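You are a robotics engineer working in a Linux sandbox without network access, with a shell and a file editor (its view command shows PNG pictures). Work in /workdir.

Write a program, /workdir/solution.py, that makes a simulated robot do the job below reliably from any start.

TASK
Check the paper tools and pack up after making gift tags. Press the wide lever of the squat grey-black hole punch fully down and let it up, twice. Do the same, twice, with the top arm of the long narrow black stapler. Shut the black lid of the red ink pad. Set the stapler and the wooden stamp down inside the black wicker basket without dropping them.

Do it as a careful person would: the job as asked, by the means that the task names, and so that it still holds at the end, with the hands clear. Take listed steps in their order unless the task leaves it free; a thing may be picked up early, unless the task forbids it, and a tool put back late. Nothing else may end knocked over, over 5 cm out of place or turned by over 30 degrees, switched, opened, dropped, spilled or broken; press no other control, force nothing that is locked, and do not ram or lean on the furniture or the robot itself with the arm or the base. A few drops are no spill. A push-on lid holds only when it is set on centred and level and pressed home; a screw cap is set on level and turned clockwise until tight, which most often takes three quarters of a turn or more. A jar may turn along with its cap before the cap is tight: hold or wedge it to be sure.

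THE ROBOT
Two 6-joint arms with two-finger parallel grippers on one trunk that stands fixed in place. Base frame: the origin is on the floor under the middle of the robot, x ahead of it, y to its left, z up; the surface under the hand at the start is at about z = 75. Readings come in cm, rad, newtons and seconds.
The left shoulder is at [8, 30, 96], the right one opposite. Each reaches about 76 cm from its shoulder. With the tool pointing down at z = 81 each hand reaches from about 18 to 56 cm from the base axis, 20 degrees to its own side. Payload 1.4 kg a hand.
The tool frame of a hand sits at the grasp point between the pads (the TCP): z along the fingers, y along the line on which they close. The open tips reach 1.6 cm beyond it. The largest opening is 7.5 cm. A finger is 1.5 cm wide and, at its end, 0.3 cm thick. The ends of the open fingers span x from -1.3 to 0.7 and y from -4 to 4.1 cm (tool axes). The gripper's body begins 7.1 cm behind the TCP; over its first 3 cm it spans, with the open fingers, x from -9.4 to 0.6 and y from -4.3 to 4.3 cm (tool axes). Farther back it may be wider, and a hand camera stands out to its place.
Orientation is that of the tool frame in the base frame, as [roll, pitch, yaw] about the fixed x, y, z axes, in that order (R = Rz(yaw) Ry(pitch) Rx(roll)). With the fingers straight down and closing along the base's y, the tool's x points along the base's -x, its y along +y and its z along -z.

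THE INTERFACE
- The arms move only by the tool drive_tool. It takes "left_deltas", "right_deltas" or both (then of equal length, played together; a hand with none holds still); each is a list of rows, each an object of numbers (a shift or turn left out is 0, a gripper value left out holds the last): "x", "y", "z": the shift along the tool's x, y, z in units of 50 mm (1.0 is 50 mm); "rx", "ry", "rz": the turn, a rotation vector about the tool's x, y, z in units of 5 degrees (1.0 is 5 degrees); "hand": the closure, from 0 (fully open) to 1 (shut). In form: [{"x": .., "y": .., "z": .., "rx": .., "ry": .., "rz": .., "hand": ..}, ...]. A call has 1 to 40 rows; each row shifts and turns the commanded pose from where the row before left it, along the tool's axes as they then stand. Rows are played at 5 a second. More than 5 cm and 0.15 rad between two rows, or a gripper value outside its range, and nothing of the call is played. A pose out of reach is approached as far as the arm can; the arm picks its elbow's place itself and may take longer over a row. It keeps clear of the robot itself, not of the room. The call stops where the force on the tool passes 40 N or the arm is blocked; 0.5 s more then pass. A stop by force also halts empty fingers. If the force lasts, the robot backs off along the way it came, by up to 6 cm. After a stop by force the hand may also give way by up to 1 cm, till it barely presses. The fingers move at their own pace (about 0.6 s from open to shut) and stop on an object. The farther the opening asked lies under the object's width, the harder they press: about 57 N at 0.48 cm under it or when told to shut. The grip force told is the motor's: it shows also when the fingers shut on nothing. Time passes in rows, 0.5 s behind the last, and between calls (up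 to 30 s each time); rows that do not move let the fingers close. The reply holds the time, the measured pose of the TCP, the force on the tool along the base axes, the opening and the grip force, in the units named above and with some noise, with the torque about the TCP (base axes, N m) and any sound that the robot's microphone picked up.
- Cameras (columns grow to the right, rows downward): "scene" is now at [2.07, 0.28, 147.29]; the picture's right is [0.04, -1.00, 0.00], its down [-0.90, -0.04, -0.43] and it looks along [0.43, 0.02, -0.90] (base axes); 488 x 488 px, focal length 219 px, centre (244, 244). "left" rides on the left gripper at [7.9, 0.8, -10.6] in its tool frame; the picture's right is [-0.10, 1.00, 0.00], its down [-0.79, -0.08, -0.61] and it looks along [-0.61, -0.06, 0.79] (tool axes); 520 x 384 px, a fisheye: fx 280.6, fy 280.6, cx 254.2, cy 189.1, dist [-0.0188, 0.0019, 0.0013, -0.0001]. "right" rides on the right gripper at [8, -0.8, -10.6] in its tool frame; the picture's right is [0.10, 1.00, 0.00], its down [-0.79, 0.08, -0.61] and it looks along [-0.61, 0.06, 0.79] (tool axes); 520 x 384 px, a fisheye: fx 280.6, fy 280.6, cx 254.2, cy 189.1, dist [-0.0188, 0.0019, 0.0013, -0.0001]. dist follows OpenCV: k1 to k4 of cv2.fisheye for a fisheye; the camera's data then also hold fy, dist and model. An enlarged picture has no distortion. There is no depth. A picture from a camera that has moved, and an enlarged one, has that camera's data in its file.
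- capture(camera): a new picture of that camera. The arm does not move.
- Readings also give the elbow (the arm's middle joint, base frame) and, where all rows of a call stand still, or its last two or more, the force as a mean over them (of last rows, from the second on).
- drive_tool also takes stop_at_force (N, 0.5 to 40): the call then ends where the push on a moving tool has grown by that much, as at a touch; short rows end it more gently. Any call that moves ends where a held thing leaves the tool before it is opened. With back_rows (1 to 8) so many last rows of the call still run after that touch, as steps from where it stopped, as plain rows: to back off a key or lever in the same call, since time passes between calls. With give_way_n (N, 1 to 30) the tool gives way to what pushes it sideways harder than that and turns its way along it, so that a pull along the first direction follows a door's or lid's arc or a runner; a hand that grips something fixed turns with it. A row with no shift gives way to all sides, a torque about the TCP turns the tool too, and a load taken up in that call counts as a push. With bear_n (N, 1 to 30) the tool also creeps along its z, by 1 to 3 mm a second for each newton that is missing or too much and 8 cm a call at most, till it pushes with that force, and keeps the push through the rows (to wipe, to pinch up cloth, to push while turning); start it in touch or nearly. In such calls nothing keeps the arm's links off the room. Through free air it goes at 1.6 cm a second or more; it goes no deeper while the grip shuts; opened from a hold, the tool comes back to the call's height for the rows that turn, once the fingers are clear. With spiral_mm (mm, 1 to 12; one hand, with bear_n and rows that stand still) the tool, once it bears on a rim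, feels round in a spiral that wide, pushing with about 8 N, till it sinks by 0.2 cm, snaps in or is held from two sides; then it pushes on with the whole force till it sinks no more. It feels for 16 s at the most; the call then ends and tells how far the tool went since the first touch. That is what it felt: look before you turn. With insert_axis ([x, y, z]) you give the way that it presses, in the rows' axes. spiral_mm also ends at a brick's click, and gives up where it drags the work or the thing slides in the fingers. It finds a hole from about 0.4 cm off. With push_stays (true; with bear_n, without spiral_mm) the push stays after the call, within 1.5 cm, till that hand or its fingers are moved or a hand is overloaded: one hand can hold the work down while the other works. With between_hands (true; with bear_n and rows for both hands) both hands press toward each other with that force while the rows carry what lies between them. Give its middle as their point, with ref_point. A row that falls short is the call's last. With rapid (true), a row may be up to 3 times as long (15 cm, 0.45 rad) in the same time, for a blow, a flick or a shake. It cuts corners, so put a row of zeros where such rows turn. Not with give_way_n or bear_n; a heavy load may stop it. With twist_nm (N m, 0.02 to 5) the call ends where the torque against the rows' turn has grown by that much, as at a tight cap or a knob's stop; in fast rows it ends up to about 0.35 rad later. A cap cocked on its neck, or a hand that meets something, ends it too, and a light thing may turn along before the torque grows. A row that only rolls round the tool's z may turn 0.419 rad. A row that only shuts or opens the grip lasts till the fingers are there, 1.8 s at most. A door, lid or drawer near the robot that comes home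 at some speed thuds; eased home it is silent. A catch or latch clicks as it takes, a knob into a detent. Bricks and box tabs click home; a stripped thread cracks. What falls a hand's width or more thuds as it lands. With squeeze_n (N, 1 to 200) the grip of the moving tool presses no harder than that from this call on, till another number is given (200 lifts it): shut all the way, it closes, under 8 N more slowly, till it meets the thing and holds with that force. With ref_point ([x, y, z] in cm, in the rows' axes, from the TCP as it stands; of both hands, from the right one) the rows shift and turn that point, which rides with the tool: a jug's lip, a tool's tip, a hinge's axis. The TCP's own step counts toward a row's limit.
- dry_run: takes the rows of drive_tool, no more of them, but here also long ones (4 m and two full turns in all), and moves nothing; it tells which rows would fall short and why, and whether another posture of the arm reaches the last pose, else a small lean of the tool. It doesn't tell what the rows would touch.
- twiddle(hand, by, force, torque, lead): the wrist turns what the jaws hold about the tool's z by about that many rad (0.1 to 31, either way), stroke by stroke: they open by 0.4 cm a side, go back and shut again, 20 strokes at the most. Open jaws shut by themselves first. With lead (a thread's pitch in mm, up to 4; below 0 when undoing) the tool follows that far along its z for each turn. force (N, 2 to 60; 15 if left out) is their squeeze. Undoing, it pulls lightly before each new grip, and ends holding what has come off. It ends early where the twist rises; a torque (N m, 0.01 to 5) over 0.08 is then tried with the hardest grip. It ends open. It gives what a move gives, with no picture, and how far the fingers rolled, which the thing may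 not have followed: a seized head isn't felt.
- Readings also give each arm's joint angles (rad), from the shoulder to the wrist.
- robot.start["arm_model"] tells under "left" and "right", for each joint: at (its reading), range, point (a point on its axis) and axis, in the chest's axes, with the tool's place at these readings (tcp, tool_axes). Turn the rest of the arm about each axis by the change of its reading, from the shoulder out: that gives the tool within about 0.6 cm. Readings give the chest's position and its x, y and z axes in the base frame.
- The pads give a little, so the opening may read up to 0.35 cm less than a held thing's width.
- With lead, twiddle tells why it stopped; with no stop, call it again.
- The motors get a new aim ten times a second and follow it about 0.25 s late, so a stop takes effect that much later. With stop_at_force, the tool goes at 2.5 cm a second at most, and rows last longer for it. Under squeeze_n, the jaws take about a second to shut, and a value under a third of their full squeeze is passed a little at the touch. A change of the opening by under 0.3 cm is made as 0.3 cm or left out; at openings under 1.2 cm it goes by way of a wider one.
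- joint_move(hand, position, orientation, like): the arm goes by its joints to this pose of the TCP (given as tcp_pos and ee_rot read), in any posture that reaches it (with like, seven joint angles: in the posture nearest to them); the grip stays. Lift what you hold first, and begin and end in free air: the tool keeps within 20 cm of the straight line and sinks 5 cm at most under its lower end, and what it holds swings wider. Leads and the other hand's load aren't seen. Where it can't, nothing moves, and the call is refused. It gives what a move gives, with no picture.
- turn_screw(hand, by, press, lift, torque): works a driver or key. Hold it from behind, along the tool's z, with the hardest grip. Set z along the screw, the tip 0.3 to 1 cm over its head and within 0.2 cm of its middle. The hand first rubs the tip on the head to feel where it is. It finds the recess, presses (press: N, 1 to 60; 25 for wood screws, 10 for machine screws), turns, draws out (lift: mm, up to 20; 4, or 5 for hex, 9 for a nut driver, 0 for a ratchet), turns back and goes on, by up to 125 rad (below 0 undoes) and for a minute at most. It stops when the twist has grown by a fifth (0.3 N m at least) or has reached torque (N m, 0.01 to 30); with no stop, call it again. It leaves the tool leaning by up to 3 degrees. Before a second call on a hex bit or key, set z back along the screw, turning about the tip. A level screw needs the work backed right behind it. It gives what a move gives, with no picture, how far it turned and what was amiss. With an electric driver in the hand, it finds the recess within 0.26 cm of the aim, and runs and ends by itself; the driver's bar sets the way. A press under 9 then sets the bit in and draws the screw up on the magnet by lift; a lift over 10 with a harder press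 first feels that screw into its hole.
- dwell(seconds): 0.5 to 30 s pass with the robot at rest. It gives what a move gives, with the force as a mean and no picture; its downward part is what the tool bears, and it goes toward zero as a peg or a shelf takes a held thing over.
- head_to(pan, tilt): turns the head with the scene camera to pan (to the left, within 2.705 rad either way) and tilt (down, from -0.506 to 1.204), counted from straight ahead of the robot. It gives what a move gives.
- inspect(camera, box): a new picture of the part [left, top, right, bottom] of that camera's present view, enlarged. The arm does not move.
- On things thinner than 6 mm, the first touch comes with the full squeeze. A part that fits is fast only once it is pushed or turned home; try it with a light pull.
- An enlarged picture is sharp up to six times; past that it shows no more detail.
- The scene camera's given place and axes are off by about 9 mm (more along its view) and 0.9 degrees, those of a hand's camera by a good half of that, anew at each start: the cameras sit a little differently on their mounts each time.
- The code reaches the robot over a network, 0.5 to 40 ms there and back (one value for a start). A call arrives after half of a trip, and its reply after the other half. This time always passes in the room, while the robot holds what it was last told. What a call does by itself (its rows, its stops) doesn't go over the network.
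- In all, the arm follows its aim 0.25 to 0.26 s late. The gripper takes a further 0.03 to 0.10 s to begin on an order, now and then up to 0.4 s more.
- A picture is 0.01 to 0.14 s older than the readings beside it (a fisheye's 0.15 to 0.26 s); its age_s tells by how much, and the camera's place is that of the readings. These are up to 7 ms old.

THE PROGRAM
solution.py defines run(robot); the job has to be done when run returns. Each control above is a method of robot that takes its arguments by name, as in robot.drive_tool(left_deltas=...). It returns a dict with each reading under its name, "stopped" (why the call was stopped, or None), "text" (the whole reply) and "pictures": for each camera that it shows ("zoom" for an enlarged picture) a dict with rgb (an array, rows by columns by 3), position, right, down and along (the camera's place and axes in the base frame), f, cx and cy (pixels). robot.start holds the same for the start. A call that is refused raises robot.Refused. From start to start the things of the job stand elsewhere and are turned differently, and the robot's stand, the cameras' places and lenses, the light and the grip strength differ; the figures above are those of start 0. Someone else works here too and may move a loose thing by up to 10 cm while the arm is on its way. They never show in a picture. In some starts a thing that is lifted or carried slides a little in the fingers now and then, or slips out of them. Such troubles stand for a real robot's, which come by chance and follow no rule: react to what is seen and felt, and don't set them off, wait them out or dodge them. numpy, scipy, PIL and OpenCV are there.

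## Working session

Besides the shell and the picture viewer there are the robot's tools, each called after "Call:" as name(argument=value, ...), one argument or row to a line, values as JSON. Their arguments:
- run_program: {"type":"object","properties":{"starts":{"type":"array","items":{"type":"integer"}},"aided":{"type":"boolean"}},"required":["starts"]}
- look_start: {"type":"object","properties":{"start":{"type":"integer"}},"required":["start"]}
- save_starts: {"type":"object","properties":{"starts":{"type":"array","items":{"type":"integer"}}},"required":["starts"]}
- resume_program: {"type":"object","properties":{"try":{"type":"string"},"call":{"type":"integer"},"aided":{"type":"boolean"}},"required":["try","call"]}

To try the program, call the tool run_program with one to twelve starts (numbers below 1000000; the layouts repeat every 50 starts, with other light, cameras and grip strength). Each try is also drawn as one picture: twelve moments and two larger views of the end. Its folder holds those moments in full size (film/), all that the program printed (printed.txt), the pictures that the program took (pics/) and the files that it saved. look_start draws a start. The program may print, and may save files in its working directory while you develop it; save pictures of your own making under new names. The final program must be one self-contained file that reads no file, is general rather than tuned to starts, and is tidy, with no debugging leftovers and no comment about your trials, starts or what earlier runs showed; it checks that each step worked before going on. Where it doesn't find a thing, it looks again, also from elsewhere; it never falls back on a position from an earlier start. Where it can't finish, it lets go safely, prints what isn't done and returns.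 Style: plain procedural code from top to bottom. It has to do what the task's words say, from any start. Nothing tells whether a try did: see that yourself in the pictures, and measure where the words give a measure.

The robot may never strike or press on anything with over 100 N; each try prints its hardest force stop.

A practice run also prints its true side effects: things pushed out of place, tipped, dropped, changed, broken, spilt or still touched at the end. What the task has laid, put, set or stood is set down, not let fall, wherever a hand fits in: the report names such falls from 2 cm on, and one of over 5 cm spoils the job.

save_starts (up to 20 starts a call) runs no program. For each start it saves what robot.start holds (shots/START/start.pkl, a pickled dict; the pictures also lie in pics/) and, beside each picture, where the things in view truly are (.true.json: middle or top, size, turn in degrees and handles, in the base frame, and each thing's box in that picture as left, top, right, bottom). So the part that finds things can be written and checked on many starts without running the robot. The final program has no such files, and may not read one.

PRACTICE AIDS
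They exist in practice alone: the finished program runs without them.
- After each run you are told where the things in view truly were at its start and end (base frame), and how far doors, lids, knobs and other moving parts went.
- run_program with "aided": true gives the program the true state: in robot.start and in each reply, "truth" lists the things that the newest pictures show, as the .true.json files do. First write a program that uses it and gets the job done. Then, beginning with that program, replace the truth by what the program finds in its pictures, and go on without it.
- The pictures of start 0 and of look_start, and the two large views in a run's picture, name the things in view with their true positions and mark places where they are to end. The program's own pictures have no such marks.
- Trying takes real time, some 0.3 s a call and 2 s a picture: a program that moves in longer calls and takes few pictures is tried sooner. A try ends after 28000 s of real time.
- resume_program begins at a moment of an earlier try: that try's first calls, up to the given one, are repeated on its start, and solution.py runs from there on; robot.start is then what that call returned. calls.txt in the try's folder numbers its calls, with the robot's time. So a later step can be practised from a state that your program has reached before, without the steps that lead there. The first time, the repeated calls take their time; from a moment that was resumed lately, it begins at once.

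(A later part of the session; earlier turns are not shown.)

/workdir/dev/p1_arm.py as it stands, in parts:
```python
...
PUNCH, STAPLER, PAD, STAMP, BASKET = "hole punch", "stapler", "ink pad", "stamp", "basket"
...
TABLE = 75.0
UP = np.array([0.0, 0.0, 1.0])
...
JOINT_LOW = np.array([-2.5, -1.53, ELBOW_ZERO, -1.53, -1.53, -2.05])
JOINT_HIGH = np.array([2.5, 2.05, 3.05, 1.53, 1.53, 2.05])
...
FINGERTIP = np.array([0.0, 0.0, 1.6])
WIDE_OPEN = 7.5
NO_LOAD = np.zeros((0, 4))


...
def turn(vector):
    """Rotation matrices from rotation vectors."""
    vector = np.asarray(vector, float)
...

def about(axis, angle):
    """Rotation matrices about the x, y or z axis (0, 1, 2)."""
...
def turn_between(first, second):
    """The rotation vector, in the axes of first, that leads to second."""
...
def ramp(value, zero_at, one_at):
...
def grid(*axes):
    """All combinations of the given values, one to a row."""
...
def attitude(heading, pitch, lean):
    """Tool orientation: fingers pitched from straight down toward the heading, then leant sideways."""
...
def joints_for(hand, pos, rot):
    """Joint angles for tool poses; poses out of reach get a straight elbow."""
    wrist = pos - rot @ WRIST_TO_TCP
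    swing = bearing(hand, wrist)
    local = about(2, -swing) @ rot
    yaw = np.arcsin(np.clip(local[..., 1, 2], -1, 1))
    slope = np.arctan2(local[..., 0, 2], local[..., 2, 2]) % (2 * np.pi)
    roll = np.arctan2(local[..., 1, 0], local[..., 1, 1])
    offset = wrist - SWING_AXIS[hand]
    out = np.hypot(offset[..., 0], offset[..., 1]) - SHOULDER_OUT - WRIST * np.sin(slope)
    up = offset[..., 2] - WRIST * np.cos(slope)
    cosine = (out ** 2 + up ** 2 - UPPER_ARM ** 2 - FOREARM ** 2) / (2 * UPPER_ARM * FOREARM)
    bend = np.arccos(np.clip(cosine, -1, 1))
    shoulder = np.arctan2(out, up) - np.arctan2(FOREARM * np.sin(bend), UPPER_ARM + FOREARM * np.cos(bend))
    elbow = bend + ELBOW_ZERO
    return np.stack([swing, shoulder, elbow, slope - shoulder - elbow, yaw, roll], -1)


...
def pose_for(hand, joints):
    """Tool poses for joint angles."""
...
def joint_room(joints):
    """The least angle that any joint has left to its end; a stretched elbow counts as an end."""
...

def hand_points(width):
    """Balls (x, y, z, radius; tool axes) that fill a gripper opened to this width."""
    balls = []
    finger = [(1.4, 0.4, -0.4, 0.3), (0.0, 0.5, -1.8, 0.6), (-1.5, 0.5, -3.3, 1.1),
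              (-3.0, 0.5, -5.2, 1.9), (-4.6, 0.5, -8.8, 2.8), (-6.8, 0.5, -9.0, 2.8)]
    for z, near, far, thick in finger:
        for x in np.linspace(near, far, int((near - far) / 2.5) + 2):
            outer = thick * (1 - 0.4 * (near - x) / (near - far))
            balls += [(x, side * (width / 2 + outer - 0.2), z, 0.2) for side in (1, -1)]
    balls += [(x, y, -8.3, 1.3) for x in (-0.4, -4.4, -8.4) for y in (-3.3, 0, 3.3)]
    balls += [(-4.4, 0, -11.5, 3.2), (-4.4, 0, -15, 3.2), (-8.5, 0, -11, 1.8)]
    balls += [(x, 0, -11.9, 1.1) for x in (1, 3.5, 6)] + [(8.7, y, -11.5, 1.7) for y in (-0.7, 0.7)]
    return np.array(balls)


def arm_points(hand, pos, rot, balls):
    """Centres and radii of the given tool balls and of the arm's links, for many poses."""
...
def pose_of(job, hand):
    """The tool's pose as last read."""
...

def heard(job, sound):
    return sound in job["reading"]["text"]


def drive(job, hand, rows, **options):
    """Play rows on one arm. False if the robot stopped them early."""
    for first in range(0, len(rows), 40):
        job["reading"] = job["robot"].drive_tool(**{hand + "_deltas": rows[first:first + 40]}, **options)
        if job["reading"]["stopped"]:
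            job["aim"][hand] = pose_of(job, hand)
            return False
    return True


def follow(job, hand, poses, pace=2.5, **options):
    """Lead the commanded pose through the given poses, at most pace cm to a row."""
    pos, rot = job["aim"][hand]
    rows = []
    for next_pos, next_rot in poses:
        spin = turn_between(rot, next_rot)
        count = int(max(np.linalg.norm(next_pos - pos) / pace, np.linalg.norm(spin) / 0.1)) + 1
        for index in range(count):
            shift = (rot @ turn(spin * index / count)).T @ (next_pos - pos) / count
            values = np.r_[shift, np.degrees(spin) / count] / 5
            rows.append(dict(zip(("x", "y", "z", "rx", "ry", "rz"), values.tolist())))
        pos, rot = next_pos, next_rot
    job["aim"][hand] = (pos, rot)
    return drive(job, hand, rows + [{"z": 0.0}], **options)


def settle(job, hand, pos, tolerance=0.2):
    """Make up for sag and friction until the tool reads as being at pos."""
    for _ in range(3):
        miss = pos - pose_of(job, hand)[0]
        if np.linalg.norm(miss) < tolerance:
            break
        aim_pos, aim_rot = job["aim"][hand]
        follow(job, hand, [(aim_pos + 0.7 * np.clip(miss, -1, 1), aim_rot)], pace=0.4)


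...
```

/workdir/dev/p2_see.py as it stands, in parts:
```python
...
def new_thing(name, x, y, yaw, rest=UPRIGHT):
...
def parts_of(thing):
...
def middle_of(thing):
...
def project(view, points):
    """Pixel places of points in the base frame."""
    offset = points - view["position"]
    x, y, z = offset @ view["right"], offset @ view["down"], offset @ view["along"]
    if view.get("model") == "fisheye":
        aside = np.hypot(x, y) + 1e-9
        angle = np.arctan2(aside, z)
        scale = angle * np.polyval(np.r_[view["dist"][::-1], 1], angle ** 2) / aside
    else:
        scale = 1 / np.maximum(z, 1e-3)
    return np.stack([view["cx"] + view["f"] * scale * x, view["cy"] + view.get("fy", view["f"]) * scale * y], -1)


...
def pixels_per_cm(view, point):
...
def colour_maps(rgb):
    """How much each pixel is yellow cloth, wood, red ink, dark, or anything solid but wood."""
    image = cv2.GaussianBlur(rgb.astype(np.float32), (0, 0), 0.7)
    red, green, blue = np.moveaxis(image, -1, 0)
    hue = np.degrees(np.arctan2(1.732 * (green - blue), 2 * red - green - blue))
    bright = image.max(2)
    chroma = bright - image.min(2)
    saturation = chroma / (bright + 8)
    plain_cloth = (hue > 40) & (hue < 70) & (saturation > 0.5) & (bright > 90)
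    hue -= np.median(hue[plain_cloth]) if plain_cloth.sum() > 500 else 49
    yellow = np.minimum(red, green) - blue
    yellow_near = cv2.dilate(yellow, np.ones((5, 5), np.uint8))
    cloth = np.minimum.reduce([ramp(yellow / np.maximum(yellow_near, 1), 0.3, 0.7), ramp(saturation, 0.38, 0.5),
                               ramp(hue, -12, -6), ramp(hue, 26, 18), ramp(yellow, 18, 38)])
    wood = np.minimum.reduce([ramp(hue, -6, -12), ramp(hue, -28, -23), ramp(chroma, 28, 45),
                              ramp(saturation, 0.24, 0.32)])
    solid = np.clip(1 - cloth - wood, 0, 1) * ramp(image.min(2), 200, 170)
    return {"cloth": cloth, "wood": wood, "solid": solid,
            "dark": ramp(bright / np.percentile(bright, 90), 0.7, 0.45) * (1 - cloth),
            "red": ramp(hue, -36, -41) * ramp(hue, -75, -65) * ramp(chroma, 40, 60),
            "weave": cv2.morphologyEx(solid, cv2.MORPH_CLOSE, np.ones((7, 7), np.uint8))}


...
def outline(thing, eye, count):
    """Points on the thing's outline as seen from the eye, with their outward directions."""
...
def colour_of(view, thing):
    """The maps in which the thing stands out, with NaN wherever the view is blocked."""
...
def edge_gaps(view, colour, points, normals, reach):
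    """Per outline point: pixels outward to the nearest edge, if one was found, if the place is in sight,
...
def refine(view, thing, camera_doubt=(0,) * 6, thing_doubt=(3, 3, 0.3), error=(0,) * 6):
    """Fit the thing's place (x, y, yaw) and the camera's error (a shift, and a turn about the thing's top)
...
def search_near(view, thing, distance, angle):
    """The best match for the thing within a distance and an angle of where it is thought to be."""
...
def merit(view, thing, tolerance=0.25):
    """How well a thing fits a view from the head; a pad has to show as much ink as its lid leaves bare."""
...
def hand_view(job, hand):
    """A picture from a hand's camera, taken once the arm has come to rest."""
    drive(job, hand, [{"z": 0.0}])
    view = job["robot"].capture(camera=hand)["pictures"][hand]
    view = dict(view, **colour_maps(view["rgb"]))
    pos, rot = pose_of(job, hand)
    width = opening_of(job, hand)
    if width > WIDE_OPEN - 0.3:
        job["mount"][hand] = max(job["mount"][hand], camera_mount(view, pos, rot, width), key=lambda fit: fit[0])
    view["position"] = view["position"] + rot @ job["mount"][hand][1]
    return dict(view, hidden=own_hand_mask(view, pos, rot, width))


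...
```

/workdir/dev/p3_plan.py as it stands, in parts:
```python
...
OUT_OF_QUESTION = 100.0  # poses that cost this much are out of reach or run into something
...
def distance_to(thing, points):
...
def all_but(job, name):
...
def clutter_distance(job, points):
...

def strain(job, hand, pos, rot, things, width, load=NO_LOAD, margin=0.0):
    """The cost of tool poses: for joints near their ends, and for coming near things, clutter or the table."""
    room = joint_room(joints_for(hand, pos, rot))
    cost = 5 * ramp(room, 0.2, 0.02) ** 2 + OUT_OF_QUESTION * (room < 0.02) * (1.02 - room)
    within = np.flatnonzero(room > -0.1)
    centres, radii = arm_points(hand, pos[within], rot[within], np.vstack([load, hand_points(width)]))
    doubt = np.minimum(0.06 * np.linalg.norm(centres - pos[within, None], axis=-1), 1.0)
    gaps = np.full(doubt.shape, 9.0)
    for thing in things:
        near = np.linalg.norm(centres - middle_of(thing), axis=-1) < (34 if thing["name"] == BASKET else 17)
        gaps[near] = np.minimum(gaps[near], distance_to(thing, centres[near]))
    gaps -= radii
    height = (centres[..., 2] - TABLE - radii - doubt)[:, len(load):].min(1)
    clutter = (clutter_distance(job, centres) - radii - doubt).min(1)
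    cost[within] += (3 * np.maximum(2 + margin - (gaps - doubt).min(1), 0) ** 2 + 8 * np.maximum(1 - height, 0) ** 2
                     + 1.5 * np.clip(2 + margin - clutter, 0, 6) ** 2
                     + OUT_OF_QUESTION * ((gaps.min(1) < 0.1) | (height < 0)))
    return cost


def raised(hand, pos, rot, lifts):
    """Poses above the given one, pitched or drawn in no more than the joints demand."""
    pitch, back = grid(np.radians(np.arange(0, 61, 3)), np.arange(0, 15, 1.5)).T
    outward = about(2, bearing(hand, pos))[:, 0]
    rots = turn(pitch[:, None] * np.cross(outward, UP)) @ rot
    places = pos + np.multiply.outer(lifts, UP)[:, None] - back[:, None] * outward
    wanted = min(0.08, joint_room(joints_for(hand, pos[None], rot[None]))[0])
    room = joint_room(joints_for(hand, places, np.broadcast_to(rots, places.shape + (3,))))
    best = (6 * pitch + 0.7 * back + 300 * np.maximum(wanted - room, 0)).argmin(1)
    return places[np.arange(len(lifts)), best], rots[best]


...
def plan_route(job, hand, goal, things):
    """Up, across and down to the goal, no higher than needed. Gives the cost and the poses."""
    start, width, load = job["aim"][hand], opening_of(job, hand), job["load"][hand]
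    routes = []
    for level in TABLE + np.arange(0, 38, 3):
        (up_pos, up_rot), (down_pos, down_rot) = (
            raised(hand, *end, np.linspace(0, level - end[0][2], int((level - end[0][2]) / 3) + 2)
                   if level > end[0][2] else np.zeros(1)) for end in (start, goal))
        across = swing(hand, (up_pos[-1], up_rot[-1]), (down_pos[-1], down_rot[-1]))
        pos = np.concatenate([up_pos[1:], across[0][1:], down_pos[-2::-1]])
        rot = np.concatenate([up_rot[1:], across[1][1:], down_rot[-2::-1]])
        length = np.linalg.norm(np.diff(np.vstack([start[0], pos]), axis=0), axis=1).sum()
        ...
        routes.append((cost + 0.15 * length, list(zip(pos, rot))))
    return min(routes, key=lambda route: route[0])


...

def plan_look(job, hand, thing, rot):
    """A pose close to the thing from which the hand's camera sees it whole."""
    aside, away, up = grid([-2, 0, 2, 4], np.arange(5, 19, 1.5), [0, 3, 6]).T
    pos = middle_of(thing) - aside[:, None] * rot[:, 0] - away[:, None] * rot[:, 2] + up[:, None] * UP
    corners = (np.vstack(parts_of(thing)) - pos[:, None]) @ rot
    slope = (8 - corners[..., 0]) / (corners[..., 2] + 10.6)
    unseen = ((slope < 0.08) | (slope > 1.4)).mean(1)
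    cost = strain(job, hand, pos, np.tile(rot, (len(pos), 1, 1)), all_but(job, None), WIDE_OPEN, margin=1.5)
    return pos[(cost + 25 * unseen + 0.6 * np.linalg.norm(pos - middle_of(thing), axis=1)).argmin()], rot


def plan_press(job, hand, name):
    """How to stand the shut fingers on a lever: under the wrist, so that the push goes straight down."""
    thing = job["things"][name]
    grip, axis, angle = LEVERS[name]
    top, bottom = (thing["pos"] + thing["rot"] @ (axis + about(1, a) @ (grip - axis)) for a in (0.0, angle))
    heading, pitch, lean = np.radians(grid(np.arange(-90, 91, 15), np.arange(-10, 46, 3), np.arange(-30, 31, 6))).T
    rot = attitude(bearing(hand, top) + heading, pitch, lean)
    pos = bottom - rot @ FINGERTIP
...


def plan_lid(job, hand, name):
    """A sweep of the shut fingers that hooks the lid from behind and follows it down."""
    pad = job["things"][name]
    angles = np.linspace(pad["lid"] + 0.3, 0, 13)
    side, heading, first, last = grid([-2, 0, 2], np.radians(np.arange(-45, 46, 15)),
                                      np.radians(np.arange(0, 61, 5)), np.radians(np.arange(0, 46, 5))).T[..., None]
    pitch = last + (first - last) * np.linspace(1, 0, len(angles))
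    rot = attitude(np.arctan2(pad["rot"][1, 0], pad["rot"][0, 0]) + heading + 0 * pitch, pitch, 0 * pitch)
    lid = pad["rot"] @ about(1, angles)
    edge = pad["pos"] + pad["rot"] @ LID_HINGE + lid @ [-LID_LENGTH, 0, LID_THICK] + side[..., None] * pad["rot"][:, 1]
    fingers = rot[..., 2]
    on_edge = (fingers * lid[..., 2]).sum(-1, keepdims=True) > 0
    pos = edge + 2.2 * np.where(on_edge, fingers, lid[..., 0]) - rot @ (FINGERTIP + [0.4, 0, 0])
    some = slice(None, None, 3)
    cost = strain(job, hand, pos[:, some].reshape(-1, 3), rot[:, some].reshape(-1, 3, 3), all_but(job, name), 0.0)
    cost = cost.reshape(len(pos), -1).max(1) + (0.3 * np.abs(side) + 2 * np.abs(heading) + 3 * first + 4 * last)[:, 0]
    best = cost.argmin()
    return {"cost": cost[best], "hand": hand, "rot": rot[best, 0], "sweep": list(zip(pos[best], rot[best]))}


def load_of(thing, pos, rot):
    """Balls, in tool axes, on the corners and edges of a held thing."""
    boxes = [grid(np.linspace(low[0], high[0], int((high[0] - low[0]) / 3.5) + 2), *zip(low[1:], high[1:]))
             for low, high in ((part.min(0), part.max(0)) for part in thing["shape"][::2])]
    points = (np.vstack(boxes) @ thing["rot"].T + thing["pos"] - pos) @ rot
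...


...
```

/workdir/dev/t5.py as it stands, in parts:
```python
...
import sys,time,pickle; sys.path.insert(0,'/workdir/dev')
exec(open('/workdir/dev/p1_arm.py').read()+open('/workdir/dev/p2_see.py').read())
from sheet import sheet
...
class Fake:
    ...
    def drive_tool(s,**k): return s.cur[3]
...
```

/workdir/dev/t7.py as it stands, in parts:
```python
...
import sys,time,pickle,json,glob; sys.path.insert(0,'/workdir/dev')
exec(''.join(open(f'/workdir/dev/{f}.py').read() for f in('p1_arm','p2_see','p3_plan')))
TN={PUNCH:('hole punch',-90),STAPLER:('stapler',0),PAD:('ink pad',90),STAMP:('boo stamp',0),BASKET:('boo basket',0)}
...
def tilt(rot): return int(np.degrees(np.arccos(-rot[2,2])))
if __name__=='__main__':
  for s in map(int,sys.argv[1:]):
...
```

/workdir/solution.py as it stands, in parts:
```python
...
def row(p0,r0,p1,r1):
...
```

```bash
cd /workdir; for d in runs/01[1-3]_start*; do echo "${d##*/} $(grep -E 'click|^ *[0-9]+ lid ' $d/log.txt | tr '\n' ' ' | cut -c1-100)"; done; grep -h MOVED runs/01[0-3]_start*/log.txt | cut -c1-130; grep -hE " down " runs/013_start{3,21,2,6,20,22}/log.txt | cut -c1-140
```

```text
011_start1 
011_start17 150   SND 85 click 159 lid 87 -0.0 None 
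011_start20 
011_start26 
011_start3 
011_start4 
012_start1 166   SND 82 click 178 lid 84 -0.0 None 
012_start20 205   SND 98 click 215 lid 100 -0.0 None 
012_start21 166   SND 96 click 177 lid 98 -0.0 None 
012_start26 156   SND 79 click 168 lid 81 -0.0 None 
012_start3 146   SND 81 click 157 lid 83 -0.0 None 
012_start4 165   SND 82 click 176 lid 84 -0.0 None 
013_start12 152   SND 78 click 162 lid 80 -0.0 None 
013_start14 170 lid 86 158.1 None 216 lid 112 180.0 None 
013_start2 160   SND 89 click 170 lid 91 -0.0 None 
013_start20 175   SND 89 click 185 lid 91 -0.0 None 
013_start21 169   SND 91 click 177 lid 93 -0.0 None 
013_start22 154   SND 87 click 164 lid 89 -0.0 None 
013_start3 147   SND 82 click 157 lid 84 -0.0 None 
013_start6 158   SND 87 click 169 lid 89 -0.0 None 
  222   MOVED wooden gift tag [90.5, 61.5, 75.2] -96.0 -> [40.0, 70.0, 75.2] -90.0 tilt 0 call 109
  222   MOVED wooden gift tag [40.0, 70.0, 75.2] -90.0 -> [60.0, 70.0, 75.2] -90.0 tilt 0 call 109
  224   MOVED wooden gift tag [60.0, 70.0, 75.2] -90.0 -> [40.0, 70.0, 75.2] -90.0 tilt 0 call 110
  287   MOVED wooden gift tag [60.0, 70.0, 75.2] -90.0 -> [40.0, 70.0, 75.2] -90.0 tilt 0 call 132
  287   MOVED wooden gift tag [40.0, 70.0, 75.2] -90.0 -> [60.0, 70.0, 75.2] -90.0 tilt 0 call 132
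  289   MOVED wooden gift tag [60.0, 70.0, 75.2] -90.0 -> [40.0, 70.0, 75.2] -90.0 tilt 0 call 133
  289   MOVED wooden gift tag [40.0, 70.0, 75.2] -90.0 -> [60.0, 70.0, 75.2] -90.0 tilt 0 call 133
330   MOVED boo stamp [39,2.1,78.6] -4.0 -> [38.6,2.5,78.6] -5.0 tilt 0 call 157
86   MOVED stapler [48.6,5.5,76.6] 102.0 -> [53.9,4.9,76.6] 79.0 tilt 0 call 50
88   MOVED stapler [53.9,4.9,76.6] 79.0 -> [56.5,4.4,76.6] 70.0 tilt 0 call 51
153   MOVED ink pad [62,-19,75.7] -90.0 -> [55.9,-19,75.7] -98.0 tilt 0 call 83
161   MOVED ink pad [55.9,-19,75.7] -98.0 -> [48.8,-17.9,75.7] -105.0 tilt 0 call 84
161   MOVED hole punch [47,-15,76.9] 90.0 -> [41.1,-12.3,76.9] 75.0 tilt 0 call 84
352   MOVED boo stamp [33.9,-4.5,78.6] -94.0 -> [33.7,-4,78.6] -92.0 tilt 0 call 160
220 down 115 True cost 2.5 dz [1.4,-0.3,1.3] F [-2,1,0] w 3.49 apler[-1.6,-0.4]-1 [75.6,78.8] 0 -0.0
287 down 140 True cost 1.0 dz [0.2,0.2,0.5] F [-2,-1,1] w 2.75 stamp[-0.1,-0.3]3 [75,82.3] 3 -0.0
366 down 171 True cost 3.4 dz [0,-0,0.6] F [-1,1,2] w 2.65 stamp[0.2,0.5]-0 [75.6,83.3] 8 -0.0
237 down 122 True cost 1.3 dz [1.7,-0.4,-0.6] F [-1,-0,1] w 3.43 apler[-1.4,0.2]4 [75.6,79] 2 -0.0
301 down 145 True cost 0.1 dz [0,0.2,0.3] F [-0,0,4] w 2.71 stamp[-0.8,-0.5]2 [75,82.8] 6 -0.0
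371 down 170 True cost 2.0 dz [0.6,0.1,0.2] F [-3,1,3] w 2.75 stamp[-1,0.4]3 [75.6,82.8] 0 -0.0
248 down 132 True cost 1.3 dz [1,-0.7,-0] F [-2,-0,2] w 3.43 apler[-0.8,0.3]1 [75.6,79] 2 -0.0
323 down 163 True cost 3.9 dz [0.9,0.5,1.2] F [1,0,0] w 2.77 stamp[-2,0.4]6 [75,82.2] 0 -0.0
391 down 196 True cost 1.3 dz [0.7,0,0.4] F [-4,-1,2] w 2.69 stamp[-0.4,0.2]2 [75.6,82.9] 1 -0.0
227 down 123 True cost 1.7 dz [0.7,0.1,0.1] F [-5,-0,1] w 3.4 apler[-0.7,0.1]-1 [75.6,78.8] 1 -0.0
298 down 150 True cost 0.9 dz [0.7,-0.1,0.3] F [2,-1,-2] w 2.77 stamp[-1.9,0.1]-8 [75,82.3] 1 -0.0
363 down 182 True cost 4.3 dz [0,0.1,0.4] F [3,-0,3] w 2.77 stamp[0.1,-0.2]1 [75.6,82.9] 1 -0.0
239 down 113 True cost 2.4 dz [-0.3,-0.2,0.3] F [-2,-2,3] w 3.5 apler[0.2,0.1]-0 [75,78.2] 1 -0.0
311 down 146 True cost 1.4 dz [0,-0,0.3] F [-4,1,5] w 3.38 apler[0.5,0.8]3 [75.6,79] 2 1.6
378 down 174 True cost 3.4 dz [0.7,-0.4,1.9] F [0,0,1] w 2.76 stamp[-1.1,1.4]1 [75.6,83.2] 5 -0.0
231 down 126 True cost 1.3 dz [0.4,0.1,0.2] F [-3,0,5] w 3.49 apler[-0.3,-0.3]-1 [75.6,78.9] 1 -0.0
304 down 160 True cost 3.8 dz [1.1,0.2,0.9] F [1,0,0] w 2.7 stamp[-1.4,-0.7]-2 [75.6,82.9] 1 -0.0
```

```bash
cd /workdir; grep -h "insp asket" runs/01[0-3]_start*/log.txt | awk '{print $4}' | sort -n | uniq -c | tr '\n' ' '; python3 - <<'E'
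import cv2,numpy as np
a=[cv2.imread(f'runs/013_start14/{n}_head.jpg') for n in('v072','v163')]
print(a[0].shape)
cv2.imwrite('dev/v.png',np.hstack([x[100:620] for x in a]))
E
```

```text
      1 0.21       1 0.22       1 0.23       2 0.24       1 0.52       3 0.54       1 0.55       7 0.56       2 0.57       1 0.62       6 0.63       2 0.64       6 0.65       1 0.66       1 0.68       2 0.69       3 0.7       7 0.71       7 0.72       4 0.73       7 0.74       3 0.75       1 0.77       1 0.79       1 0.83       1 0.84       1 0.87       5 0.9      14 0.91       3 0.92       1 0.93       1 0.96 (488, 488, 3)
```

View /workdir/dev/v.png

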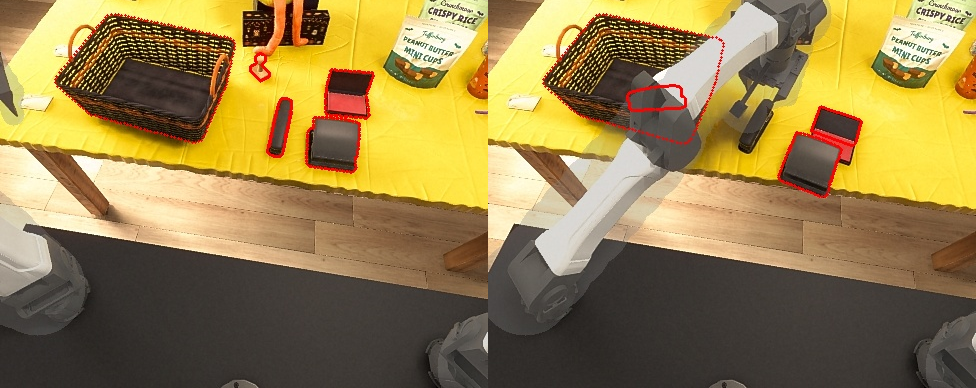

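```bash
cd /workdir; cat > dev/t12.py <<'E'
import sys,json,glob,re
src=''.join(open(f'/workdir/dev/{f}.py').read()+'\n' for f in('p1_arm','p2_see','p3_plan'))
exec(src)
def load(p):
    j=json.load(open(p.replace('.png','.json'))); v={k:(np.array(x) if isinstance(x,list) else x) for k,x in j.items()}
    v['rgb']=cv2.imread(p)[...,::-1].copy(); v['hidden']=np.zeros(v['rgb'].shape[:2],bool); v.update(colour_maps(v['rgb'])); return v
if __name__=='__main__':
    v=load('/workdir/runs/013_start14/pics/016_zoom.png'); print([k for k in v])
    g=lambda m:np.dstack([m*255]*3).astype(np.uint8)
    b=new_thing(BASKET,60,25,0); b=refine(v,search_near(v,b,6,5))[0]; print(b['pos'],merit(v,b))
    pts,n=outline(b,v['position'],140); allowed=max(.25*2.5*pixels_per_cm(v,middle_of(b)),1.2)
    gaps,found,ins,_=edge_gaps(v,colour_of(v,b),pts,n,2*allowed)
    im=v['rgb'][...,::-1].copy()
    for q,gp,f in zip(project(v,pts),gaps,found): cv2.circle(im,tuple(q.astype(int).tolist()),2,(0,255,0) if f and abs(gp)<allowed else (255,0,0) if f else (0,0,255),-1)
    cv2.imwrite('/workdir/dev/v.png',np.hstack([im,g(v['weave'])])[60:430])
E
python3 dev/t12.py
```

```text
['position', 'right', 'down', 'along', 'f', 'cx', 'cy', 'age_s', 'rgb', 'hidden', 'cloth', 'wood', 'solid', 'dark', 'red', 'weave']
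[62.52646523 26.87316589 75.        ] 0.2979481149498743
```

View /workdir/dev/v.png

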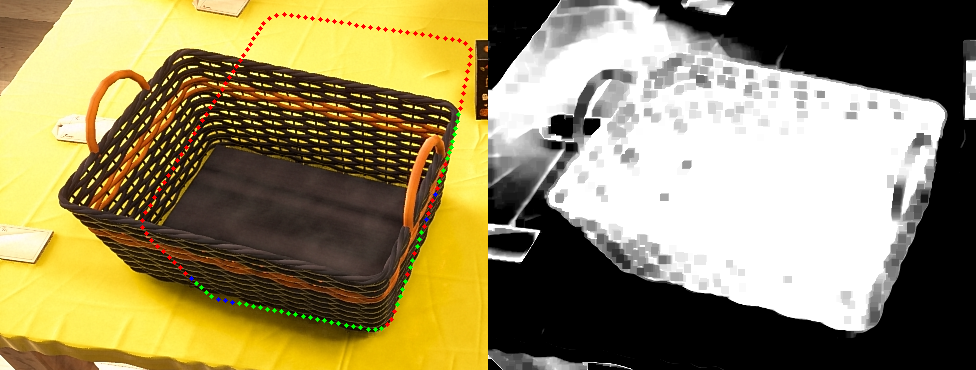

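```bash
cd /workdir; cp -r dev /tmp/dev_013; python3 - <<'E'
import re
def sub(f,a,b):
    s=open(f).read(); assert s.count(a)==1,(f,a,s.count(a)); open(f,'w').write(s.replace(a,b))
f='dev/p1_arm.py'
sub(f,'''    """Joint angles for tool poses; poses out of reach get a straight elbow."""''','''    """Joint angles for tool poses; poses out of reach get a nearly straight elbow."""''')
sub(f,"np.clip(cosine, -1, 1))","np.clip(cosine, -1, np.cos(0.1)))")
sub(f,'''def hand_points(width):''','''def within_reach(hand, pos, rot):
    """The nearest poses that the joints allow; the place goes before the orientation."""
    for _ in range(3):
        reached, rot = pose_for(hand, np.clip(joints_for(hand, pos, rot), JOINT_LOW, JOINT_HIGH))
    return reached, rot


def hand_points(width):''')
s=open(f).read()
a=s.index('def drive(job'); b=s.index('def settle(')
s=s[:a]+'''def drive(job, hand, rows, **options):
    """Play rows on one arm. False if the robot ended them early."""
    for first in range(0, len(rows), 40):
        job["reading"] = job["robot"].drive_tool(**{hand + "_deltas": rows[first:first + 40]}, **options)
        if job["reading"]["stopped"] or told(job, "out of reach"):
            job["aim"][hand] = pose_of(job, hand)
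            return False
    return True


def in_steps(poses, pace):
    """The poses with as many in between as keep each step under pace cm and 0.1 rad."""
    steps = poses[:1]
    for (pos, rot), (next_pos, next_rot) in zip(poses, poses[1:]):
        spin = turn_between(rot, next_rot)
        count = int(max(np.linalg.norm(next_pos - pos) / pace, np.linalg.norm(spin) / 0.1)) + 1
        steps += [(pos + (next_pos - pos) * k / count, rot @ turn(spin * k / count)) for k in range(1, count + 1)]
    return steps


def follow(job, hand, poses, pace=2.5):
    """Lead the commanded pose through the given poses, as far as they are in reach, pace cm to a row."""
    places, rots = zip(*in_steps([job["aim"][hand], *poses], pace)[1:])
    path = in_steps([job["aim"][hand], *zip(*within_reach(hand, np.array(places), np.array(rots)))], 4.0)
    rows = []
    for (pos, rot), (next_pos, next_rot) in zip(path, path[1:]):
        values = np.r_[(next_pos - pos) @ rot, np.degrees(turn_between(rot, next_rot))] / 5
        rows.append(dict(zip(("x", "y", "z", "rx", "ry", "rz"), values.tolist())))
    job["aim"][hand] = path[-1]
    return drive(job, hand, rows + [STILL])


'''+s[b:]
s=s.replace('''def heard(job, sound):
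    return sound in job["reading"]["text"]''','''def told(job, words):
    """Whether the robot's last reply holds these words."""
    return words in job["reading"]["text"]''')
s=s.replace('''{"z": 0.0}])''','''STILL])''').replace('''NO_LOAD = np.zeros((0, 4))''','''NO_LOAD = np.zeros((0, 4))
STILL = {"z": 0.0}''')
open(f,'w').write(s)
f='dev/p2_see.py'
sub(f,"ramp(image.min(2), 200, 170)","ramp(np.minimum(red, green), 200, 170)")
sub(f,'[{"z": 0.0}]','[STILL]')
f='dev/p3_plan.py'
sub(f,"wanted = min(0.08, joint_room(joints_for(hand, pos[None], rot[None]))[0])","wanted = np.clip(joint_room(joints_for(hand, pos[None], rot[None]))[0], 0.02, 0.08)")
E
cat dev/t11.py | head -30; cat dev/t6.py | head -40; cat dev/t7.py
```

```text
# regression: saved hand sights
exec(open('/workdir/dev/t7.py').read().split("if __name__")[0])
from sheet import sheet
import re
ims=[];seen=set();out=[]
for f in sorted(sum([glob.glob(f'/workdir/runs/{p}/s[0-9]*.pkl') for p in sys.argv[1:]],[])):
    v,(pos,rot),th=pickle.load(open(f,'rb')); v.update(colour_maps(v['rgb']))
    key=(f.split('/')[-2],th['name'],tilt(rot)//3)
    if key in seen: continue
    seen.add(key)
    th=dict(th,colours=COLOURS[th['name']],rest=th.get('rest',0.))
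    sc,t=fit_from_hand(v,th,rot)
    out.append(f"{key[0][9:]} {th['name'][-5:]} {tilt(rot)} {(t['pos']-th['pos']).round(1)} {sc:.2f}".replace('  ',' '))
    im=v['rgb'][...,::-1].copy()
    for q in project(v,outline(t,v['position'],140)[0]): cv2.circle(im,tuple(q.astype(int).tolist()),1,(0,0,255),-1)
    cv2.putText(im,f"{f[14:-4]} {sc:.2f}",(5,20),0,.7,(255,0,0),2); ims.append((sc,im))
print(' | '.join(out))
sheet([im for sc,im in sorted(ims,key=lambda a:a[0])[:8]],cols=4,w=400,h=296)
src=open('/workdir/dev/t5.py').read().split('ims=[]')[0]
exec(src)
for s in (1,3,4,6,8,12,17,23):
    L=pickle.load(open(f'/workdir/runs/008_start{s}/log.pkl','rb')); T=L[-1][2]; rb=Fake(L); out=[]
    for e0 in (0,):
        job=dict(robot=rb,reading=L[0][3],head_picture=L[0][2],head_error=np.zeros(3),things={},packed={},load={h:np.zeros((0,4)) for h in HANDS},aim={})
        map_table(job); locate(job,list(SHAPES))
        E=np.array([job['things'][n]['pos'][:2]-T[TN[n][0]]['centre'][:2] for n in SHAPES])
        out.append(f"{np.degrees(job['things'][PAD]['lid']):.0f} punch {E[2].round(1)} rel {np.linalg.norm(E-E[2],axis=1).round(1)}")
    print(s,' | '.join(out))
# offline planning test on the true layouts
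import sys,time,pickle,json,glob; sys.path.insert(0,'/workdir/dev')
exec(''.join(open(f'/workdir/dev/{f}.py').read() for f in('p1_arm','p2_see','p3_plan')))
TN={PUNCH:('hole punch',-90),STAPLER:('stapler',0),PAD:('ink pad',90),STAMP:('boo stamp',0),BASKET:('boo basket',0)}
def layout(s):
    T={}
    for f in glob.glob(f'/workdir/shots/{s}/pics/*.true.json'): T.update({t['name']:t for t in json.load(open(f))['things']})
    S=pickle.load(open(f'/workdir/shots/{s}/start.pkl','rb'))
    job=dict(reading=S,head_picture=S['pictures']['scene'],head_error=np.zeros(3),packed={},load={h:NO_LOAD for h in HANDS})
    map_table(job)
    job['things']={n:new_thing(n,*T[k]['centre'][:2],np.radians(T[k]['yaw']+o)) for n,(k,o) in TN.items()}
    job['things'][PAD]['lid']=np.radians(100)
    cells=grid(*map(np.arange,ROOM_SIZE))+ROOM_ORIGIN; filled=np.zeros(len(cells),bool)
    for k,t in T.items():
        if 'size' in t and k not in [v[0] for v in TN.values()] and t['centre'][2]>75 and max(t['size'])<60:
            sz=np.array(t['size'])/2*[.85,.85,1]
            filled|=(np.abs((cells-t['centre'])@about(2,np.radians(t['yaw'])))<sz).all(1)
    filled=filled.reshape(ROOM_SIZE); filled[-1,-1,0]=True
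    job['clutter']=distance_transform_edt(~filled).astype(np.float32)-.5
    return job,T
def tilt(rot): return int(np.degrees(np.arccos(-rot[2,2])))
if __name__=='__main__':
  for s in map(int,sys.argv[1:]):
    job,T=layout(s); t0=time.time(); out=[]
    for n in (PUNCH,STAPLER):
        p=min((plan_press(job,h,n) for h in HANDS),key=lambda p:p['cost']); out.append(f"{p['hand'][0]}{p['cost']:.0f}/{tilt(p['rot'])}")
    p=min((plan_lid(job,h,PAD) for h in HANDS),key=lambda p:p['cost']); out.append(f"lid {p['hand'][0]}{p['cost']:.0f}/{tilt(p['rot'])}>{tilt(p['sweep'][-1][1])}")
    job['things'][PAD]['shape']=pad_shape(0.)
    for n in (STAPLER,STAMP):
        out.append('|')
        for k in range(3):
            p=min((plan_carry(job,h,n) for h in HANDS),key=lambda p:p['cost'])
            if p['cost']==np.inf: out.append('NONE'); break
            out.append(f"{p['hand'][0]}{p['cost']:.0f}({p['placing']['cost']:.0f})/{tilt(p['rot'])}{'B' if p['to_basket'] else str(p['placing']['thing']['pos'][:2].round().astype(int))}")
            job['things'][n]=p['placing']['thing']
            if p['to_basket']: job['packed'][n]=1; break
    print(s,' '.join(out),f'{time.time()-t0:.0f}s',flush=True)
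```

```bash
cd /workdir; python3 - <<'E'
def sub(f,a,b):
    s=open(f).read(); assert s.count(a)==1,(f,a,s.count(a)); open(f,'w').write(s.replace(a,b))
def between(f,a,b,new):
    s=open(f).read(); i=s.index(a); j=s.index(b,i); open(f,'w').write(s[:i]+new+s[j:])
f='dev/p3_plan.py'
between(f,'def strain(','def raised(','''def crowding(job, hand, pos, rot, things, width, load=NO_LOAD, margin=0.0):
    """The cost of tool poses for coming near things, clutter or the table."""
    centres, radii = arm_points(hand, pos, rot, np.vstack([load, hand_points(width)]))
    doubt = np.minimum(0.06 * np.linalg.norm(centres - pos[:, None], axis=-1), 1.0)
    gaps = np.full(doubt.shape, 9.0)
    for thing in things:
        near = np.linalg.norm(centres - middle_of(thing), axis=-1) < (34 if thing["name"] == BASKET else 17)
        gaps[near] = np.minimum(gaps[near], distance_to(thing, centres[near]))
    gaps -= radii
    height = (centres[..., 2] - TABLE - radii - doubt)[:, len(load):].min(1)
    clutter = (clutter_distance(job, centres) - radii - doubt).min(1)
    return (3 * np.maximum(2 + margin - (gaps - doubt).min(1), 0) ** 2 + 8 * np.maximum(1 - height, 0) ** 2
            + 1.5 * np.clip(2 + margin - clutter, 0, 6) ** 2 + OUT_OF_QUESTION * ((gaps.min(1) < 0.1) | (height < 0)))


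def strain(job, hand, pos, rot, *surroundings):
    """The cost of tool poses: for joints near their ends, and for crowding."""
    room = joint_room(joints_for(hand, pos, rot))
    cost = 5 * ramp(room, 0.2, 0.02) ** 2 + OUT_OF_QUESTION * (room < 0.02) * (1.02 - room)
    cost[room > 0] += crowding(job, hand, pos[room > 0], rot[room > 0], *surroundings)
    return cost


''')
between(f,'        pos = np.concatenate([up_pos[1:]','    return min(routes','''        pos, rot = within_reach(hand, np.concatenate([up_pos[1:], across[0][1:], down_pos[-2::-1]]),
                                np.concatenate([up_rot[1:], across[1][1:], down_rot[-2::-1]]))
        length = np.linalg.norm(np.diff(np.vstack([start[0], pos]), axis=0), axis=1).sum()
        margin = min(0.25 * np.linalg.norm(goal[0] - start[0]), 2.5)
        cost = (0.4 * crowding(job, hand, pos, rot, things, width, load).sum()
                + 0.5 * crowding(job, hand, across[0] - 0.5 * margin * UP, across[1], things, width, load, margin).max())
        routes.append((cost + 0.15 * length, list(zip(pos, rot))))
''')
between(f,'def plan_look(','def plan_press(','''def plan_look(job, hand, thing, rot):
    """A pose close to the thing from which the hand's camera sees it whole, away from where it failed to."""
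    back, aside, away, up = grid([-2, 0, 2, 4], [-4, 0, 4], np.arange(5, 19, 1.5), [0, 3, 6]).T
    pos = middle_of(thing) + np.c_[-back, aside, -away] @ rot.T + up[:, None] * UP
    corners = np.vstack([part[::5] for part in parts_of(thing)])
    rays = corners - (pos + rot @ CAMERA)[:, None]
    slope = -(rays @ rot[:, 0]) / (rays @ rot[:, 2])
    unseen = (slope < 0.08) | (slope > 1.4)
    for other in all_but(job, thing["name"]):
        unseen |= (distance_to(other, corners - np.multiply.outer(np.arange(0.2, 1, 0.15), rays)) < 0.3).any(0)
    cost = strain(job, hand, pos, np.tile(rot, (len(pos), 1, 1)), all_but(job, None), WIDE_OPEN, NO_LOAD, 1.5)
    cost += 25 * unseen.mean(1) + 0.6 * np.linalg.norm(pos - middle_of(thing), axis=1) + 0.4 * np.abs(aside)
    for tried in job["poor_looks"]:
        cost += 10 * ramp(np.linalg.norm(pos - tried, axis=1), 7, 0)
    return pos[cost.argmin()], rot


''')
between(f,'def plan_lid(','def load_of(','''def plan_lid(job, hand, name):
    """A sweep of the shut fingers: down behind the lid, up to its edge, and round with it until it is shut."""
    pad = job["things"][name]
    angles = np.r_[pad["lid"], pad["lid"], np.linspace(pad["lid"], 0, 13)]
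    side, heading, first, last = grid([-2, 0, 2], np.radians(np.arange(-45, 46, 15)),
                                      np.radians(np.arange(0, 61, 5)), np.radians(np.arange(0, 46, 5))).T[..., None]
    pitch = last + (first - last) * angles / max(pad["lid"], 0.01)
    rot = attitude(np.arctan2(pad["rot"][1, 0], pad["rot"][0, 0]) + heading + 0 * pitch, pitch, 0 * pitch)
    lid, fingers = pad["rot"] @ about(1, angles), rot[..., 2]
    edge = pad["pos"] + pad["rot"] @ LID_HINGE + lid @ [-LID_LENGTH, 0, LID_THICK] + side[..., None] * pad["rot"][:, 1]
    steep = np.cos(pitch)[..., None]
    on_edge = (fingers * lid[..., 2]).sum(-1, keepdims=True) > 0
    pos = edge + np.where(on_edge, np.maximum(1.7 / steep, 2.2) * fingers, 2.2 * lid[..., 0])
    pos -= rot @ (FINGERTIP + [0.4, 0, 0])
    pos[:, :2] += 2.0 / steep[:, :2] * (pad["rot"][:, 0] - 0.08 * UP)
    pos[:, 0] -= 4.5 * fingers[:, 0]
    some = [0, 1, 2, 5, 8, 11, 14]
    cost = strain(job, hand, pos[:, some].reshape(-1, 3), rot[:, some].reshape(-1, 3, 3), all_but(job, name), 0.0)
    cost = cost.reshape(len(pos), -1).max(1) + (0.3 * np.abs(side) + 2 * np.abs(heading) + 6 * first + 4 * last)[:, 0]
    best = cost.argmin()
    return {"cost": cost[best], "hand": hand, "rot": rot[best, 0], "sweep": list(zip(pos[best], rot[best]))}


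''')
sub('dev/p1_arm.py','WIDE_OPEN = 7.5\n','CAMERA = np.array([8.0, 0.0, -10.6])\nWIDE_OPEN = 7.5\n')
sub('dev/t7.py',"packed={},","packed={},poor_looks=[],")
E
grep -n "strain(" dev/p3_plan.py; python3 dev/t7.py $(seq 0 14) > /tmp/a.txt & python3 dev/t7.py $(seq 15 29) > /tmp/b.txt; wait; cat /tmp/a.txt /tmp/b.txt
```

```text
52:def strain(job, hand, pos, rot, *surroundings):
117:    cost = strain(job, hand, pos, np.tile(rot, (len(pos), 1, 1)), all_but(job, None), WIDE_OPEN, NO_LOAD, 1.5)
134:    cost += np.maximum(*(strain(job, hand, pos + lift * UP, rot, all_but(job, name), 0.0) for lift in (0, 4)))
155:    cost = strain(job, hand, pos[:, some].reshape(-1, 3), rot[:, some].reshape(-1, 3, 3), all_but(job, name), 0.0)
191:        cost[these] += np.maximum(*(strain(job, hand, pos[these] - back * rot[these, :, 2], rot[these],
207:    cost = liking + strain(job, hand, pos, rot, others, opening, load, 1.0)
211:        way_down = strain(job, hand, *column, others, opening, load, 1.0).max()
Still running in the background as job /tmp/bash_jobs.1000/f7e42a5c2508 (pid 3289).
```

```bash
cd /workdir; cat /tmp/a.txt /tmp/b.txt; top -bn1 | head -12
```

```text
0 r0/8 r0/8 lid r2/20>0 | r11(1)/25[38 -5] l2(1)/20B | r9(0)/25[33 -5] l2(2)/9B 64s
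1 r0/10 l1/17 lid r8/50>25 | l2(1)/30B | r13(1)/60[40 12] l2(2)/15B 45s
2 r0/8 r0/8 lid r8/45>20 | l2(1)/25B | r13(3)/50[46 -5] l2(1)/29B 60s
3 r0/8 r0/8 lid r8/50>20 | l3(1)/45B | r10(1)/35[43  0] l2(2)/9B 38s
4 r0/8 l1/12 lid r8/50>20 | r13(3)/10[48  0] l3(2)/15B | l17(2)/60[43  0] l4(4)/4B 71s
5 r0/8 l1/18 lid r4/35>9 | l6(1)/50B | l3(2)/45B 28s
6 r0/8 r0/8 lid r8/50>20 | l2(1)/25B | l13(0)/59[43  8] l3(3)/9B 50s
7 r0/8 r0/8 lid r8/50>20 | l7(2)/16B | l5(2)/54B 27s
8 r0/8 l0/8 lid r3/25>4 | l1(1)/15B | l4(3)/14B 27s
9 r0/8 l0/10 lid r3/25>4 | l2(1)/3B | l2(0)/31B 32s
10 r0/8 l0/14 lid r2/20>0 | l1(1)/15B | l5(4)/40B 28s
11 r0/8 r0/10 lid r3/25>0 | l1(1)/15B | l4(2)/35B 30s
12 r0/8 l0/12 lid r5/40>15 | l3(3)/0B | l5(3)/41B 33s
13 r0/8 r0/8 lid r4/35>9 | l2(1)/25B | r11(1)/20[38 -5] l3(3)/4B 66s
14 r0/8 r2/22 lid r8/50>20 | l3(1)/20B | l13(7)/55B 28s
15 r0/8 r0/8 lid r3/25>0 | l4(3)/15B | l2(1)/30B 33s
16 r0/8 r0/8 lid r8/45>20 | l2(1)/35B | r15(3)/50[43 -5] l4(3)/29B 78s
17 r0/8 r0/8 lid r4/35>9 | l7(2)/25B | l11(0)/35[38  2] l4(3)/9B 57s
18 r0/8 l0/8 lid r4/35>9 | l2(2)/0B | l9(7)/50B 28s
19 r0/8 r1/17 lid r4/35>9 | l1(1)/15B | l3(2)/35B 30s
20 r0/8 l1/17 lid r5/40>15 | r11(2)/25[43  5] l2(1)/15B | l8(3)/44B 37s
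21 r0/8 l0/9 lid r2/20>0 | l2(1)/35B | r9(0)/24[33 -5] l2(2)/9B 62s
22 r0/8 l0/8 lid r4/35>9 | l4(1)/15B | l7(5)/54B 33s
23 r0/8 r0/8 lid r4/35>9 | l2(1)/20B | l10(9)/35B 28s
24 r0/8 l0/8 lid r8/50>20 | l2(2)/29B | l12(10)/54B 29s
25 r0/8 l0/9 lid r4/35>9 | l10(3)/6B | l6(4)/50B 40s
26 r0/8 l2/20 lid r8/50>20 | r15(4)/40[48  0] l2(1)/35B | l13(1)/59[43  0] l3(3)/4B 66s
27 r0/8 r0/8 lid r2/20>0 | l2(1)/9B | l4(2)/36B 32s
28 r0/8 l0/8 lid r4/35>9 | l2(2)/24B | l9(5)/24B 33s
29 r0/8 r0/8 lid r2/20>0 | l3(1)/25B | l4(2)/40B 27s
top - 07:02:48 up  2:04,  0 users,  load average: 2.20, 2.74, 1.74
Tasks: 72 total, 1 running, 71 sleep, 0 d-sleep, 0 stopped, 0 zombie
%Cpu(s):  0.0 us,  2.4 sy,  0.0 ni, 97.6 id,  0.0 wa,  0.0 hi,  0.0 si,  0.0 st 
MiB Mem :   3987.2 total,   3371.8 free,    346.2 used,    493.8 buff/cache     
MiB Swap:      0.0 total,      0.0 free,      0.0 used.   3641.0 avail Mem 

  PID USER      PR  NI    VIRT    RES    SHR S  %CPU  %MEM     TIME+ COMMAND
    1 root      10 -10   65104  13296  10116 S   0.0   0.3   0:25.33 process_a+
    2 root      20   0       0      0      0 S   0.0   0.0   0:00.00 kthreadd
    3 root      20   0       0      0      0 S   0.0   0.0   0:00.00 pool_work+
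    4 root       0 -20       0      0      0 I   0.0   0.0   0:00.00 kworker/R+
    5 root       0 -20       0      0      0 I   0.0   0.0   0:00.00 kworker/R+
```

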